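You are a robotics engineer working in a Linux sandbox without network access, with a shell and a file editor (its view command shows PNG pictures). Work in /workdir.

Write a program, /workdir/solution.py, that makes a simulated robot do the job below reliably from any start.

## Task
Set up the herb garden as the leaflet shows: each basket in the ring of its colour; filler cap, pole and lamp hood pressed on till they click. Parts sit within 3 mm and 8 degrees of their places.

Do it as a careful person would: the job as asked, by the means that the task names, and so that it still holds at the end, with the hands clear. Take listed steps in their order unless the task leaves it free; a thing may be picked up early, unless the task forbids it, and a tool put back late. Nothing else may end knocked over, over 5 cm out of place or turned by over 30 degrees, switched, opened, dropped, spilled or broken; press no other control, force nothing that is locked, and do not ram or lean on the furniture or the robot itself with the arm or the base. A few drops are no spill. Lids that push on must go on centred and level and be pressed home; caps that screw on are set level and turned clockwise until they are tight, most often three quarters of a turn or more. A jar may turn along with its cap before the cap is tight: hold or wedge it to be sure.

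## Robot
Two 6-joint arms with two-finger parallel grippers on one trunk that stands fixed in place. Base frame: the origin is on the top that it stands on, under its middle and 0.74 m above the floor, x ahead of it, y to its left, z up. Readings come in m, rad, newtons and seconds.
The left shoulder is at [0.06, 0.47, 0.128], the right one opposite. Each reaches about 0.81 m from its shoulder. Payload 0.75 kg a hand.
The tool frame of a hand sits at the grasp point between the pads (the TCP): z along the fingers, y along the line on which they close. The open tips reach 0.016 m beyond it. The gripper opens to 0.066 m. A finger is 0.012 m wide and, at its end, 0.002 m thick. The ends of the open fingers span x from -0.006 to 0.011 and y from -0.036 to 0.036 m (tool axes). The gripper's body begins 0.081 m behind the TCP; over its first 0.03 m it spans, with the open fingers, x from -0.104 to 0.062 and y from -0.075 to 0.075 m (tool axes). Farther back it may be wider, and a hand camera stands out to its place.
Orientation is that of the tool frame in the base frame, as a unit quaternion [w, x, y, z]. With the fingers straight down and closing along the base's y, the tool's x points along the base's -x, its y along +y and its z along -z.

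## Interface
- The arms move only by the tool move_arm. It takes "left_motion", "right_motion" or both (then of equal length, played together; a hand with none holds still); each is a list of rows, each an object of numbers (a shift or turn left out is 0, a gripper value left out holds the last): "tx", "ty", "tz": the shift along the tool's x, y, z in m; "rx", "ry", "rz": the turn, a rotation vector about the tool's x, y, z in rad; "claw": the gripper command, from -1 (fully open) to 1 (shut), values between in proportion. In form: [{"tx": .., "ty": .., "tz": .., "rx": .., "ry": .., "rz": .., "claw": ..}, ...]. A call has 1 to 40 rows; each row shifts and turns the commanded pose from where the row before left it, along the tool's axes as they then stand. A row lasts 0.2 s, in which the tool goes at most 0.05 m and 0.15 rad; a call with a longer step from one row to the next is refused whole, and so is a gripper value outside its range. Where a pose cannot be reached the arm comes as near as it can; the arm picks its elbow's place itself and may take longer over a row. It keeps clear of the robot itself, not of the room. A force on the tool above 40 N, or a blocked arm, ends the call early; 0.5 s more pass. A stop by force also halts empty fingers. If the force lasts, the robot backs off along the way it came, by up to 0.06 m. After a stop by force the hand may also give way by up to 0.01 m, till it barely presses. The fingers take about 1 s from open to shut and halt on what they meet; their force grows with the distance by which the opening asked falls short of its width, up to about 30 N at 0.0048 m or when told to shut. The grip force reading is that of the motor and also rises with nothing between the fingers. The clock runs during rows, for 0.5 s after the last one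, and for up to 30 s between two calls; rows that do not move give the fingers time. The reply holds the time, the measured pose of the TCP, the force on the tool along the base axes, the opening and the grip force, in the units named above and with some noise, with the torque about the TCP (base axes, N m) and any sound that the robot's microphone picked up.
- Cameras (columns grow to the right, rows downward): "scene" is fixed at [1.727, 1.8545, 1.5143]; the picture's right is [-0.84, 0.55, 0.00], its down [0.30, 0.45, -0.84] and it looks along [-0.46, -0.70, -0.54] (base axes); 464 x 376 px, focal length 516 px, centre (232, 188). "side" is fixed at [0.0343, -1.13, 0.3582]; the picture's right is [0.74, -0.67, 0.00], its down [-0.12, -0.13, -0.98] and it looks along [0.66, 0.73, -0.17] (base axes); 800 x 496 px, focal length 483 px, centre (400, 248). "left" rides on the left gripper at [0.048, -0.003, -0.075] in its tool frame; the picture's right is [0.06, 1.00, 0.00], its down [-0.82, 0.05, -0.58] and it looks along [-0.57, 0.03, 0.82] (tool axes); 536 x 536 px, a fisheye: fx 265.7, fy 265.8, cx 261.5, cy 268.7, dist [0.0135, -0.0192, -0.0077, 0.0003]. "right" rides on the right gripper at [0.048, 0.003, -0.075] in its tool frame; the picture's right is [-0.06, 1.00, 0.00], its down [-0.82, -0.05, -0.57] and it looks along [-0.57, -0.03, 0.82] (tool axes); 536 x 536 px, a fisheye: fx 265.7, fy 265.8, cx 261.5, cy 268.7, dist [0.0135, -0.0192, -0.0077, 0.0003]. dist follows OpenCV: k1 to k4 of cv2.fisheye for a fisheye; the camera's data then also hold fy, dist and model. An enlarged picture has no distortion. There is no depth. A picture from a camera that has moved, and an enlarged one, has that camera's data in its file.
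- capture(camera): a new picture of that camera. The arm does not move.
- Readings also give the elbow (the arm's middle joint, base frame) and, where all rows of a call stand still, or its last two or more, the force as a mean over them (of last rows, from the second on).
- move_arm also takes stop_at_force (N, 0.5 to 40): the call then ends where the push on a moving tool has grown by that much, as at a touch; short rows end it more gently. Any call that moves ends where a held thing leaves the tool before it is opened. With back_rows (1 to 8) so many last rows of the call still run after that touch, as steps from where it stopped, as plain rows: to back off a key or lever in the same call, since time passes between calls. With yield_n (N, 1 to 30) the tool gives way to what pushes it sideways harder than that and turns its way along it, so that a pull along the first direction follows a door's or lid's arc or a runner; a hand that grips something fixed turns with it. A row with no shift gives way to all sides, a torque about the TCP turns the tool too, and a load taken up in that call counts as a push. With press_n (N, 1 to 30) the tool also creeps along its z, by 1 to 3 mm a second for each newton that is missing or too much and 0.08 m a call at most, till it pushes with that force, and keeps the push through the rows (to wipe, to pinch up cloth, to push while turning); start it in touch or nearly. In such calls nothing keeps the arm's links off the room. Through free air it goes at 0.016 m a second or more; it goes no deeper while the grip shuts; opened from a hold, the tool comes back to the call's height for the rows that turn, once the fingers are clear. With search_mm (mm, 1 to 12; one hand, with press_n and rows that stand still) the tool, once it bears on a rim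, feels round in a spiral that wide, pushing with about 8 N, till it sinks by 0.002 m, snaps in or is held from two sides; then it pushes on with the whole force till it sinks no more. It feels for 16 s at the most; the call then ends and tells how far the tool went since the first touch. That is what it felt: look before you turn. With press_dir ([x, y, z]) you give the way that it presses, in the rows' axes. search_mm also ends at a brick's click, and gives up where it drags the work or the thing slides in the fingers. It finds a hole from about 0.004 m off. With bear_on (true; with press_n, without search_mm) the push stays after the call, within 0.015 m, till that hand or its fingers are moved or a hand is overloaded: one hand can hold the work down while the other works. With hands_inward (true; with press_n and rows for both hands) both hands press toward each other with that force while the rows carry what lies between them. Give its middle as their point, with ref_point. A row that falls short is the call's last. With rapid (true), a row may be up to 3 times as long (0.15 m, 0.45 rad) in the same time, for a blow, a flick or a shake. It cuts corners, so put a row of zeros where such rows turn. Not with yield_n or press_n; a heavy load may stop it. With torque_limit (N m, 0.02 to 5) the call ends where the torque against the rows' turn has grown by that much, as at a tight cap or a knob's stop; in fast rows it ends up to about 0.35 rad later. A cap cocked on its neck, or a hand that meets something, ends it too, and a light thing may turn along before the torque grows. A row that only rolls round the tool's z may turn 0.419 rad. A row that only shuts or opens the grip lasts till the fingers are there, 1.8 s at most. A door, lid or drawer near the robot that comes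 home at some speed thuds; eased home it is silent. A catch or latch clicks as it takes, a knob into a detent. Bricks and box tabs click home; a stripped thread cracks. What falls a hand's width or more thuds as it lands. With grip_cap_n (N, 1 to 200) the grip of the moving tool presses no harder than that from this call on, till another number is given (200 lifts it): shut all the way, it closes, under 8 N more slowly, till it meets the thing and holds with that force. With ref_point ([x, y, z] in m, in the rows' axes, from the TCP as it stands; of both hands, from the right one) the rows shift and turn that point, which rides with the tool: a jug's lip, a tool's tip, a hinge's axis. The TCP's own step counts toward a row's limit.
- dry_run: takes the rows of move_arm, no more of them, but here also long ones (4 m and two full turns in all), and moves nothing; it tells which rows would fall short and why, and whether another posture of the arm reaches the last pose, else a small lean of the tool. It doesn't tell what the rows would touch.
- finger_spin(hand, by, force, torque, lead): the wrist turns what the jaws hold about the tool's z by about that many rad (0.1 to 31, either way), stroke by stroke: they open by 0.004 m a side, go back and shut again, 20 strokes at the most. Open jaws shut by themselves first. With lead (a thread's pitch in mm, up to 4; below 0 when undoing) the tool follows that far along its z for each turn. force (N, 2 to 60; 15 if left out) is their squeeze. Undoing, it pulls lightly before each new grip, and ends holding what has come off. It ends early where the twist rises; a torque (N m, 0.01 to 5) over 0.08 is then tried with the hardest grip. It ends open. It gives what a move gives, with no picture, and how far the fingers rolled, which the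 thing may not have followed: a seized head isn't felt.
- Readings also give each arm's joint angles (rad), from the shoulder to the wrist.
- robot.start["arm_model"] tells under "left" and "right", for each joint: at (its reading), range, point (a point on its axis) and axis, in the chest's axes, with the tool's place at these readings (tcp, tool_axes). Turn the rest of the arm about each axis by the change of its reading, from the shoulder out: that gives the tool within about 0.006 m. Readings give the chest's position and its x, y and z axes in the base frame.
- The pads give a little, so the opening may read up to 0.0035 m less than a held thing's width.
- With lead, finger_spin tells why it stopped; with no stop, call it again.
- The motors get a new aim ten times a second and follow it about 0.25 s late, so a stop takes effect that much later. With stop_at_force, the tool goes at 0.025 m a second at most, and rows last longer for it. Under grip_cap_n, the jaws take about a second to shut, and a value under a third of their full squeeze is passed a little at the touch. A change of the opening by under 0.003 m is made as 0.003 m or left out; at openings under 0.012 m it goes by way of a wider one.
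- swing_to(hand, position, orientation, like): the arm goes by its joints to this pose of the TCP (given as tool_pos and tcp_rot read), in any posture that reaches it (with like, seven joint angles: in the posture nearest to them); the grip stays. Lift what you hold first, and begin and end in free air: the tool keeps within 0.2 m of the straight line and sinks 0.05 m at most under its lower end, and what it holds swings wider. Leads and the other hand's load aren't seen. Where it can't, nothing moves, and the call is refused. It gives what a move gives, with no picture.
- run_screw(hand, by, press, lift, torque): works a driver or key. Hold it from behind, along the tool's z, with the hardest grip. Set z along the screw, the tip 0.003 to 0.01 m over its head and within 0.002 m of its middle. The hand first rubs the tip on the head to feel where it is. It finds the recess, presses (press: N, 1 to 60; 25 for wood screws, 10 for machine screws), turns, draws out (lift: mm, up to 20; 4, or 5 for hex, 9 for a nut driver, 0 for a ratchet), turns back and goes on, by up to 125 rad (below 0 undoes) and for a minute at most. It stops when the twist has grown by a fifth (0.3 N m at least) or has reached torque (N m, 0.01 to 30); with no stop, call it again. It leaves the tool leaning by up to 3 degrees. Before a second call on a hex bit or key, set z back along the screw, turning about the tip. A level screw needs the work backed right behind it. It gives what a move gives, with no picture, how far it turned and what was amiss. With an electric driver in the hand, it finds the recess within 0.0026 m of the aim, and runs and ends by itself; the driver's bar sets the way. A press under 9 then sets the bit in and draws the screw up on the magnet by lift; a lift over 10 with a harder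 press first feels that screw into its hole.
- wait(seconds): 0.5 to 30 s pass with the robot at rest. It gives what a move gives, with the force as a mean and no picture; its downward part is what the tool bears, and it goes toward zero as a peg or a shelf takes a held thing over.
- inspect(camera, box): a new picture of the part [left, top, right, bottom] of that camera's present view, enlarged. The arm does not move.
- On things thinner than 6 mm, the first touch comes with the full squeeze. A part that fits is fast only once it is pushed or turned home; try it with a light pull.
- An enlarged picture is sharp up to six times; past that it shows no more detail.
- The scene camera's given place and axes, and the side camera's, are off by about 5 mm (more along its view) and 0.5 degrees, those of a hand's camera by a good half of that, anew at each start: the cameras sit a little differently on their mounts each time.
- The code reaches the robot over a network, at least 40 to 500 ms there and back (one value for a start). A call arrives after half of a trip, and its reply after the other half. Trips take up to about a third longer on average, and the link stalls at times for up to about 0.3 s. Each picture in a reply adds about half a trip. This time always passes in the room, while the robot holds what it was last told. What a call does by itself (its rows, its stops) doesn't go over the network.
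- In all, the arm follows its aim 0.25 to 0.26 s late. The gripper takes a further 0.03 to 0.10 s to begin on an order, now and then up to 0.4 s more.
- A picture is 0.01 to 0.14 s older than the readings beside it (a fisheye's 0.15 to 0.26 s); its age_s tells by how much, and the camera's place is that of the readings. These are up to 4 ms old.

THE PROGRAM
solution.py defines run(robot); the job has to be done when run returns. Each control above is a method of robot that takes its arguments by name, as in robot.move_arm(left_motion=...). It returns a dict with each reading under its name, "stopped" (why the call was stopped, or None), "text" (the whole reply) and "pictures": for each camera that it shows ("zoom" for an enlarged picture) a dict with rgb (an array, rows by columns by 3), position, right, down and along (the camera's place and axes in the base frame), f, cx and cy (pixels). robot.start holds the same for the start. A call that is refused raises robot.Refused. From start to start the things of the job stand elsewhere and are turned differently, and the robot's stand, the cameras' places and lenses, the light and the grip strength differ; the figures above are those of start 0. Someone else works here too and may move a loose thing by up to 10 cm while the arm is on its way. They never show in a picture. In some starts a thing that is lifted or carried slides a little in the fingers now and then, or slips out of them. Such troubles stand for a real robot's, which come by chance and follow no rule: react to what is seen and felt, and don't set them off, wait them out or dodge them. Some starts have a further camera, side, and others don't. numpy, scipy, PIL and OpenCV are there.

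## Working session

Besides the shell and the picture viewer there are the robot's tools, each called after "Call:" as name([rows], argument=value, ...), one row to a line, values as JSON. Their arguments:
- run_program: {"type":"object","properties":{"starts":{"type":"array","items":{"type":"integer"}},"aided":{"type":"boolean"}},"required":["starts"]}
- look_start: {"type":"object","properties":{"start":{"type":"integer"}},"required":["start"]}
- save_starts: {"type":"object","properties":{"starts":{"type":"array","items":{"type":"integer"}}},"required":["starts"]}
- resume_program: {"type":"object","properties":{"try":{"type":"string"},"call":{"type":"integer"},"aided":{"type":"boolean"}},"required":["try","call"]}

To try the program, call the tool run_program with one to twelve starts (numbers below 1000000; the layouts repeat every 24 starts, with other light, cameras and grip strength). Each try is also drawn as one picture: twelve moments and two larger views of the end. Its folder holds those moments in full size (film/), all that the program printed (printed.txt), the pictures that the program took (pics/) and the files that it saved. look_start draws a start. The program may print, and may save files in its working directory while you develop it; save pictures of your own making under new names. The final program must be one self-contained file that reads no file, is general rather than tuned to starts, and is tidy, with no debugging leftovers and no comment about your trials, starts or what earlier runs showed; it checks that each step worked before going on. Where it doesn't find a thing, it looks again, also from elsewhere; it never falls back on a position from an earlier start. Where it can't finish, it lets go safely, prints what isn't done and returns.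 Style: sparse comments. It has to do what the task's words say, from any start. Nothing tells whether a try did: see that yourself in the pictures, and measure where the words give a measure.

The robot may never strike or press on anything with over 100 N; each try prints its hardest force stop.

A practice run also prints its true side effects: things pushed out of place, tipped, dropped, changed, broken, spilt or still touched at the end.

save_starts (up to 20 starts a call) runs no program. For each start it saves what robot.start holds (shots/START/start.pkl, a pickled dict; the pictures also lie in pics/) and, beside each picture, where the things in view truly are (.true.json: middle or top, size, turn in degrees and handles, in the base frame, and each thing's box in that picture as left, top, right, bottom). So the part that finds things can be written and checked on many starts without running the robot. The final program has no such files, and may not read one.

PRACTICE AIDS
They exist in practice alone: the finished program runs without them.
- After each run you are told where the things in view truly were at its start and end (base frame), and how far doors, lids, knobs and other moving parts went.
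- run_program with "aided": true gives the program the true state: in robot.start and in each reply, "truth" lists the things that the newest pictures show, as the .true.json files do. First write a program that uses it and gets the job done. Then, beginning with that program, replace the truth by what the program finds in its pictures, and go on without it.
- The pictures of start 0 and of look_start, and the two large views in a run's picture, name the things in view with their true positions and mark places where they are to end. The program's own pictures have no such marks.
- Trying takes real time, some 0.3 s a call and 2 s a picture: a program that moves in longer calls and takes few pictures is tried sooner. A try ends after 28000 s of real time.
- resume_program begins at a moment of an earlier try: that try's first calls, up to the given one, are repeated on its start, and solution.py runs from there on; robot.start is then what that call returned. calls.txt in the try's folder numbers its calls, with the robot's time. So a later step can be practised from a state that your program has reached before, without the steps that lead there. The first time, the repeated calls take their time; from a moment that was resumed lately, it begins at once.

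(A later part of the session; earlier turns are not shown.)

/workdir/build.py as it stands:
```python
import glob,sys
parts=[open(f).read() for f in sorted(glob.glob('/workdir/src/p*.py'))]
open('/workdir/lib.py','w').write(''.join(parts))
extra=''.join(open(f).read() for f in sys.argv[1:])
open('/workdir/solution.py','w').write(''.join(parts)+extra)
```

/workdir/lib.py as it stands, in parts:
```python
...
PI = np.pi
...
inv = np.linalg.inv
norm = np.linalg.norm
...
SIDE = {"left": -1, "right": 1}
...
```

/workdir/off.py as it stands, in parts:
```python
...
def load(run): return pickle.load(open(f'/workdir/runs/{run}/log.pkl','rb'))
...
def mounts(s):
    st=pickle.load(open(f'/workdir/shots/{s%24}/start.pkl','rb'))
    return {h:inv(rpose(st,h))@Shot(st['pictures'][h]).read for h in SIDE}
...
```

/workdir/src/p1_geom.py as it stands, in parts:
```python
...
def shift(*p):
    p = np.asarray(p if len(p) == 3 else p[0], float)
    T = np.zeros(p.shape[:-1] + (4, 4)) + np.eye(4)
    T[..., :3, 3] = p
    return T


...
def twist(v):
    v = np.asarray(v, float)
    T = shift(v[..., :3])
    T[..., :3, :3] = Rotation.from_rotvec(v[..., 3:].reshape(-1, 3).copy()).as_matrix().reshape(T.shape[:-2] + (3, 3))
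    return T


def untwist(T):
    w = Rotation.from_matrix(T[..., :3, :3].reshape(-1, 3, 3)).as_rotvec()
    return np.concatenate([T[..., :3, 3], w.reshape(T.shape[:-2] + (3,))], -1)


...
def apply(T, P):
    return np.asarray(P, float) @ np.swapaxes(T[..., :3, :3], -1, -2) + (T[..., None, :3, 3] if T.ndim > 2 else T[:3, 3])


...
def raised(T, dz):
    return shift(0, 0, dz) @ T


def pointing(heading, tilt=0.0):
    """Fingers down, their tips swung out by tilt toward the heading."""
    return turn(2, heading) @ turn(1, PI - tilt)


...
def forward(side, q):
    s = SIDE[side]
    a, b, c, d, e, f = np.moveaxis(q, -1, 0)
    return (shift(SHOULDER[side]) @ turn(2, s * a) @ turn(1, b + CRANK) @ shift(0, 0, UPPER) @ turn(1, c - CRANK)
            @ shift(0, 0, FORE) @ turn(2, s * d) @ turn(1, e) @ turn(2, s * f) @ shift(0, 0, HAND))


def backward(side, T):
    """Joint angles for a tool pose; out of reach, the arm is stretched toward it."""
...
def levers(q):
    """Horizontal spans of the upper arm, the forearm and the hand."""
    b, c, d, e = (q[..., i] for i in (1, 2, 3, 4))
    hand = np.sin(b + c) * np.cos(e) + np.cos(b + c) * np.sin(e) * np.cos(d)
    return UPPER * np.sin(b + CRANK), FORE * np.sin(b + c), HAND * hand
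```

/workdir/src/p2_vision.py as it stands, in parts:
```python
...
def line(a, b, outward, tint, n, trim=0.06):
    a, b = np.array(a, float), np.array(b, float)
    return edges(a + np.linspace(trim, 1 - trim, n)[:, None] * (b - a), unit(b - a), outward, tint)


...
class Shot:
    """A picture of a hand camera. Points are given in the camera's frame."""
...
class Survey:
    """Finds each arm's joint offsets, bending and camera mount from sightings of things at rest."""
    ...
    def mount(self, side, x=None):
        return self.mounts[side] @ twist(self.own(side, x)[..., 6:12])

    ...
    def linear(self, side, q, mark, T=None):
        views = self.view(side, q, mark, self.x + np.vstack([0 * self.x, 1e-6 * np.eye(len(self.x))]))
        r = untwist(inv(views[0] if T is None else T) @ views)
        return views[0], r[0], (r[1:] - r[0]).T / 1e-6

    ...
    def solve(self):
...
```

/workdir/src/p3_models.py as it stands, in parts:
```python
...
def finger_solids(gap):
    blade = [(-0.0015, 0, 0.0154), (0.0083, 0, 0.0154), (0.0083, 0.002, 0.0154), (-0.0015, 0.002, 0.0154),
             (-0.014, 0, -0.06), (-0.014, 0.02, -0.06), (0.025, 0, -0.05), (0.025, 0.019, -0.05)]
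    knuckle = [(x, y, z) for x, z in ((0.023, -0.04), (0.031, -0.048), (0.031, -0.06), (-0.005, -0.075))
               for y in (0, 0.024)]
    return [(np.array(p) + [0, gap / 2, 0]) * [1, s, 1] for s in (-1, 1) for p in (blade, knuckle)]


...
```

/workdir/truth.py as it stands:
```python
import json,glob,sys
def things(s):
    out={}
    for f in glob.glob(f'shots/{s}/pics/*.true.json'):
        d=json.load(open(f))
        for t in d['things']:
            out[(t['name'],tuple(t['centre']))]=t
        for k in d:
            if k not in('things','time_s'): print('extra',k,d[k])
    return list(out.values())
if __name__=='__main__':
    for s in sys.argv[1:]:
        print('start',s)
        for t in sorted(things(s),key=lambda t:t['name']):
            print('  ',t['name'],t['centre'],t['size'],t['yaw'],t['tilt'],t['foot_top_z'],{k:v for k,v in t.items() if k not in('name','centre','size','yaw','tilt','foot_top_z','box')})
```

View /tmp/m.png

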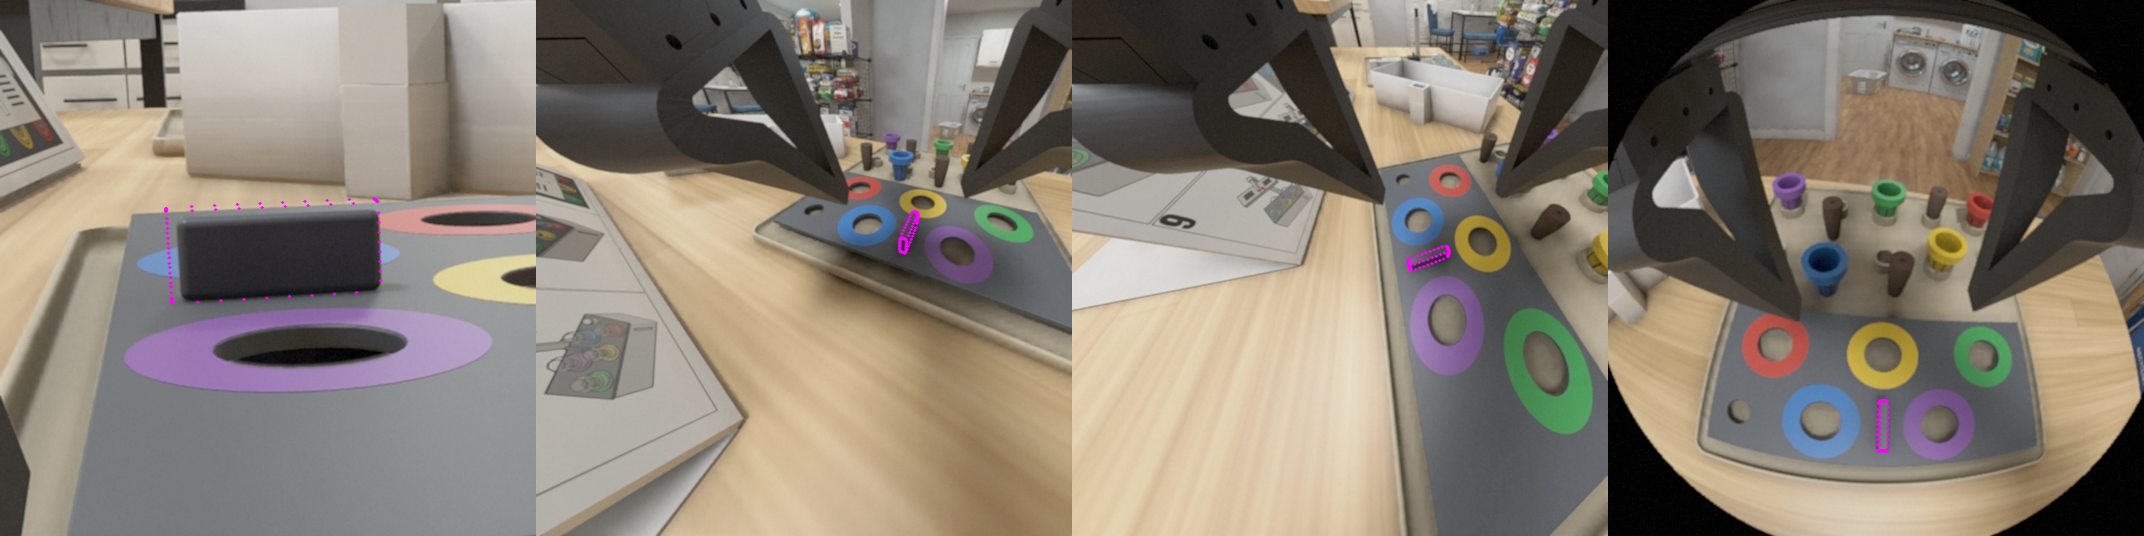

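```bash
cd /workdir && cat > /tmp/a.py <<'E'
import sys;sys.path.insert(0,'/workdir')
from off import *
def refine(h,r):
    q=np.array(r[h+'_joint angles'])[[0,1,3,4,5,6]]
    P=forward(h,q+np.vstack([np.zeros(6),1e-6*np.eye(6)]))[:,:3,3];J=(P[1:]-P[0]).T/1e-6
    return q+J.T@np.linalg.solve(J@J.T+.04*np.eye(3),r[h+'_tool_pos']-P[0])
for k in(0,1):
  L=load(f'008_start{k}');C=[e for e in L if e['kind']=='cap'];R=C[:22];Lf=C[25:41]
  sv0=pickle.load(open(f'sv{k}.pkl','rb'))
  allc=[(e,backward(e['h'],Shot(e['pic']).read@inv(sv0.mounts[e['h']]))) for e in C]
  for mode in(0,1):
    sv=pickle.load(open(f'sv{k}.pkl','rb'))
    if mode:
        new=[]
        for s in sv.sightings:
            e=[e for e,q in allc if e['h']==s[0] and np.allclose(q,s[1])][0];new.append((s[0],refine(s[0],e['read']))+s[2:])
        sv.sightings=new
    sv.solve();out=[]
    for side,q,mark,T,firm,pull in sv.sightings:
        if mark is None: continue
        _,r,J=sv.linear(side,q,mark,T);out.append((side=='left',norm(r[:3])*1e3,r@firm@r))
    o=np.array(out);print(k,mode,[(np.median(o[o[:,0]==l,1]).round(2),np.mean(o[o[:,0]==l,2]).round(1)) for l in(0,1)])
from truth import things
D=[]
for s in range(24):
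    T=things(s);d=[(np.hypot(t['centre'][0]-.06,t['centre'][1]+.47),t['name'].split()[-1]) for t in T if t['name'].split()[-1] in('basket','cone')]
    D.append(round(max(d)[0],3))
print(sorted(D))
E
python3 /tmp/a.py
```

```text
0 0 [(np.float64(0.19), np.float64(0.8)), (np.float64(0.48), np.float64(1.0))]
0 1 [(np.float64(0.23), np.float64(1.3)), (np.float64(0.39), np.float64(1.0))]
1 0 [(np.float64(0.27), np.float64(0.6)), (np.float64(0.46), np.float64(0.7))]
1 1 [(np.float64(0.21), np.float64(0.8)), (np.float64(0.44), np.float64(0.9))]
[np.float64(0.648), np.float64(0.654), np.float64(0.658), np.float64(0.658), np.float64(0.658), np.float64(0.658), np.float64(0.658), np.float64(0.658), np.float64(0.658), np.float64(0.663), np.float64(0.663), np.float64(0.666), np.float64(0.668), np.float64(0.668), np.float64(0.668), np.float64(0.67), np.float64(0.675), np.float64(0.675), np.float64(0.68), np.float64(0.683), np.float64(0.695), np.float64(0.696), np.float64(0.702), np.float64(0.707)]
```

```bash
cd /workdir && head -8 runs/009_start0/calls.txt | cut -c1-300; cat > src/p4_arm.py <<'E'


# ---------------------------------------------------------------- moving an arm

OPEN = 0.066
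FRICTION = np.array([4.7, 11.5, 10.0, 4.0, 3.3, 6.0]) / 1000


def sag(q):
    upper, fore, hand = levers(q)
    outer = fore + 0.4 * hand
    return np.array([0, 0.047 * upper + 0.035 * outer, 0.031 * outer, 0, 0.035 * hand, 0])


def eased(n):
    return (1 - np.cos(PI * np.arange(1, n + 1) / n)) / 2


def row_of(step):
    return dict(zip(("tx", "ty", "tz", "rx", "ry", "rz"), map(float, step)))


class Setback(Exception):
    """A step did not work out."""


class Arm:
    """Moves the true tool pose. The command leads each soft joint by its sag and its friction."""

    def __init__(self, robot, side, survey):
        self.robot, self.side, self.survey = robot, side, survey
        self.aim = None
        self.bias, self.way = np.zeros(6), np.zeros(6)
        self.clicks = 0
        self.hear(robot.start)

    def hear(self, reply):
        q = np.array(reply[self.side + "_joint angles"])[[0, 1, 3, 4, 5, 6]]
        P = forward(self.side, q + np.vstack([np.zeros(6), 1e-6 * np.eye(6)]))[:, :3, 3]
        J = (P[1:] - P[0]).T / 1e-6
        self.q = q + J.T @ np.linalg.solve(J @ J.T + 0.04 * np.eye(3), reply[self.side + "_tool_pos"] - P[0])
        self.gap = reply[self.side + "_finger_gap"]
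        self.clicks += "click" in reply["text"].lower()
        self.stopped = reply.get("stopped")

    @property
    def pose(self):
        return self.survey.tool(self.side, self.q)

    def joints(self, T):
        return self.survey.joints(self.side, T)

    def send(self, rows, **options):
        self.hear(self.robot.move_arm(**{self.side + "_motion": rows}, **options))
        if self.stopped:
            self.aim = None

    def sync(self):
        """Gives an absolute command, so that the rows start from a known pose."""
        q = self.q - sag(self.q) - self.bias
        T = forward(self.side, q)
        x, y, z, w = Rotation.from_matrix(T[:3, :3]).as_quat().tolist()
        self.hear(self.robot.swing_to(hand=self.side, position=T[:3, 3].tolist(), orientation=[w, x, y, z],
                                      like=np.insert(q, 2, 0).tolist()))
        self.aim, self.way = T, np.zeros(6)

    def follow(self, path, gap=None, free=True, **options):
        """Leads the joints through a list of readings, a row for each."""
        if self.aim is None:
            self.sync()
        start, q, aim, command = self.q, self.q, self.aim, backward(self.side, self.aim)
        rows = []
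        for goal in path:
            moves = np.abs(goal - q) > 0.0007
            self.way = np.where(moves, np.sign(goal - q), self.way)
            q = np.where(moves, goal, q)
            command = np.where(moves, q - sag(q) - self.bias + FRICTION * self.way, command)
            end = forward(self.side, command)
            step = untwist(inv(aim) @ end)
            for left in range(int(max(norm(step[:3]) / 0.049, norm(step[3:]) / 0.148)) + 1, 0, -1):
                step = untwist(inv(aim) @ end) / left
                rows.append(row_of(step))
                aim = aim @ twist(step)
        if gap is not None:
            rows[0]["claw"] = float(1 - 2 * gap / OPEN)
        self.aim = aim
        for i in range(0, len(rows), 40):
            self.send(rows[i:i + 40], **options)
            if self.stopped:
                return
        if free:
            slid = (np.abs(self.q - start) > 0.002) & (np.sign(self.q - start) == self.way)
            self.bias += 0.5 * slid * np.clip(self.q - q, -0.01, 0.01)

    def glide(self, T, speed=0.12, **options):
        """A straight line."""
        start = self.pose
        d = untwist(inv(start) @ T)
        n = int(max(norm(d[:3]) / speed, norm(d[3:]) / 0.4) / 0.2) + 2
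        self.follow([self.joints(start @ twist(f * d)) for f in eased(n)], **options)

    def sweep(self, T, **options):
        """Joint by joint, through free air."""
        goal = self.joints(T)
        path = forward(self.side, self.q + np.linspace(0, 1, 9)[:, None] * (goal - self.q))
        d = untwist(inv(path[:-1]) @ path[1:])
        n = int(max(norm(d[:, :3], axis=1).sum() / 0.03, norm(d[:, 3:], axis=1).sum() / 0.095)) + 2
        self.follow([self.q + f * (goal - self.q) for f in eased(n)], **options)

    def grip(self, gap, **options):
        self.send([{"claw": float(1 - 2 * gap / OPEN)}], **options)

    def rest(self, seconds=0.5):
        self.hear(self.robot.wait(seconds=seconds))

    def look(self):
        self.rest()
        shot = Shot(self.robot.capture(camera=self.side)["pictures"][self.side])
        shot.side, shot.q, shot.gap = self.side, self.q, self.gap
        shot.blockers = [apply(inv(self.survey.mount(self.side)), s) for s in finger_solids(self.gap)]
        return shot


def mount_of(start, side):
    w, x, y, z = start[side + "_tcp_rot"]
    tool = shift(start[side + "_tool_pos"])
    tool[:3, :3] = Rotation.from_quat([x, y, z, w]).as_matrix()
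    return inv(tool) @ Shot(start["pictures"][side]).read
E
cat > dev.py <<'E'


# ---------------------------------------------------------------- development harness
import pickle as _pickle, os as _os, time as _time, traceback as _tb, json as _json
np.set_printoptions(linewidth=200, suppress=True, precision=4)


def _strip(r):
    r = dict(r)
    if r.get("pictures"):
        r["pictures"] = {k: {a: (cv2.imencode(".png", b)[1] if a == "rgb" and b.ndim == 3 else b) for a, b in p.items()}
                         for k, p in r["pictures"].items() if k in ("left", "right", "zoom")}
    r.pop("arm_model", None)
    return r


def _dress(r):
    r = dict(r)
    if r.get("pictures"):
        r["pictures"] = {k: {a: (cv2.imdecode(b, 1) if a == "rgb" else b) for a, b in p.items()} for k, p in r["pictures"].items()}
    return r


class EndOfLog(BaseException):
    pass


class Logged:
    """Logs every call; replays an older log first."""
    class Refused(Exception):
        pass

    def __init__(self, robot, old=None, upto=None):
        self.live, self.old = robot, (old or [])[:None if upto is None else upto + 1]
        if robot is not None:
            self.Refused = robot.Refused
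        self.log = [self.old[0] if old else ("start", {}, _strip(robot.start))]
        self.start = _dress(self.log[0][2])
        self.last = self.start

    def __getattr__(self, name):
        def call(**kw):
            n = len(self.log)
            if n < len(self.old):
                entry = self.old[n]
                if entry[0] != name:
                    print("REPLAY DIVERGED at", n, entry[0], name)
                    raise EndOfLog()
            elif self.live is None:
                raise EndOfLog()
            else:
                try:
                    entry = (name, kw, _strip(getattr(self.live, name)(**kw)))
                except self.Refused as e:
                    entry = (name, kw, str(e))
            self.log.append(entry)
            if isinstance(entry[2], str):
                print("[%d] REFUSED %s: %s" % (n, name, entry[2]))
                raise self.Refused(entry[2])
            r = entry[2]
            extra = [l for l in r["text"].split("\n") if l.strip() and not l.startswith(("left_", "right_", "clock", "chest", "truth"))]
            if name not in ("capture", "inspect") and (extra or r.get("stopped")):
                print("[%d] %s: %s %s" % (n, name, r.get("stopped"), " | ".join(extra)[:300]))
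            if "clock" in r:
                self.last = r
            return _dress(r)
        return call


_main = run


def run(robot):
    global LOG
    LOG = Logged(robot, *((_pickle.load(open(RESUME[0], "rb")), RESUME[1]) if RESUME else ()))
    t0 = _time.process_time()
    try:
        _main(LOG)
    except Exception:
        _tb.print_exc()
        print(_tb.format_exc())
    finally:
        print("cpu", round(_time.process_time() - t0), "calls", len(LOG.log))
        _pickle.dump(LOG.log, open("log.pkl", "wb"))


RESUME = None
E
cat > x_survey.py <<'E'


def run(robot):
    survey = Survey({s: mount_of(robot.start, s) for s in SIDE})
    arms = {s: Arm(robot, s, survey) for s in SIDE}
    d = np.radians
    views = {"right": [(0.36, -0.36, 0.20, 20, 5), (0.33, -0.25, 0.17, -15, 30), (0.45, -0.27, 0.16, 75, 25), (0.50, -0.22, 0.19, 20, 12), (0.42, -0.08, 0.2, 60, 30), (0.36, -0.42, 0.22, 10, 10)],
             "left": [(0.40, 0.42, 0.24, -8, 12), (0.50, 0.36, 0.21, 5, 15), (0.38, 0.32, 0.19, 35, 25), (0.40, 0.24, 0.20, -70, 30), (0.43, 0.14, 0.23, -40, 10), (0.48, 0.12, 0.17, -15, 25)]}
    for side in ("right", "left"):
        arm = arms[side]
        for x, y, z, h, t in views[side]:
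            T = shift(x, y, z) @ pointing(d(h), d(t))
            arm.sweep(T)
            print(side, (untwist(inv(T) @ arm.pose) * 1e3).round(1), (arm.bias * 1e3).round(1))
            arm.look()
    if abs(robot.start["left_tool_pos"][1] - 0.164) < 0.001 and abs(robot.start["right_tool_pos"][0] - 0.3561) < 0.001:
        rng = np.random.default_rng(0)
        arm = arms["right"]
        arms["left"].sweep(shift(0.4, 0.4, 0.25) @ pointing(0, 0.2))
        for k in range(10):
            p = np.array([rng.uniform(0.42, 0.56), rng.uniform(-0.2, 0.0), 0.2])
            T = shift(p) @ pointing(np.arctan2(p[1] + 0.47, p[0] - 0.06) + rng.uniform(-0.3, 0.3), 0.7)
            arm.sweep(T)
            out = [(arm.pose - T)[:3, 3]]
            T = raised(T, -0.04)
            arm.glide(T); out.append((arm.pose - T)[:3, 3])
            arm.rest(); out.append((arm.pose - T)[:3, 3])
            arm.glide(T); out.append((arm.pose - T)[:3, 3])
            T = shift(*rng.normal(0, 0.002, 2), 0) @ arm.pose
            arm.glide(T); out.append((arm.pose - T)[:3, 3])
            T = raised(arm.pose, -0.02)
            arm.glide(T, 0.03); out.append((arm.pose - T)[:3, 3])
            arm.rest(2); out.append((arm.pose - T)[:3, 3])
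            print(" | ".join(str((o * 1e3).round(1)) for o in out), (arm.bias * 1e3).round(1))
        arm.sweep(shift(0.42, -0.05, 0.2) @ pointing(0, 0))
        arms["left"].sweep(shift(0.42, 0.17, 0.2) @ pointing(-PI / 2, 1.1))
        arms["left"].look()
        arm.sweep(shift(0.42, -0.05, 0.2) @ pointing(PI / 2, 0))
        arms["left"].look()
E
python3 build.py x_survey.py dev.py; (for i in $(seq 60); do sleep 5; top -bn1 | head -9 | tail -2; done > /tmp/top.txt 2>&1 &)
```

```text
1 1.8 s swing_to
2 3.7 s swing_to
3 5.8 s swing_to
4 7.6 s wait
5 8.1 s capture
6 8.6 s inspect
7 9.1 s inspect
8 9.7 s inspect
```

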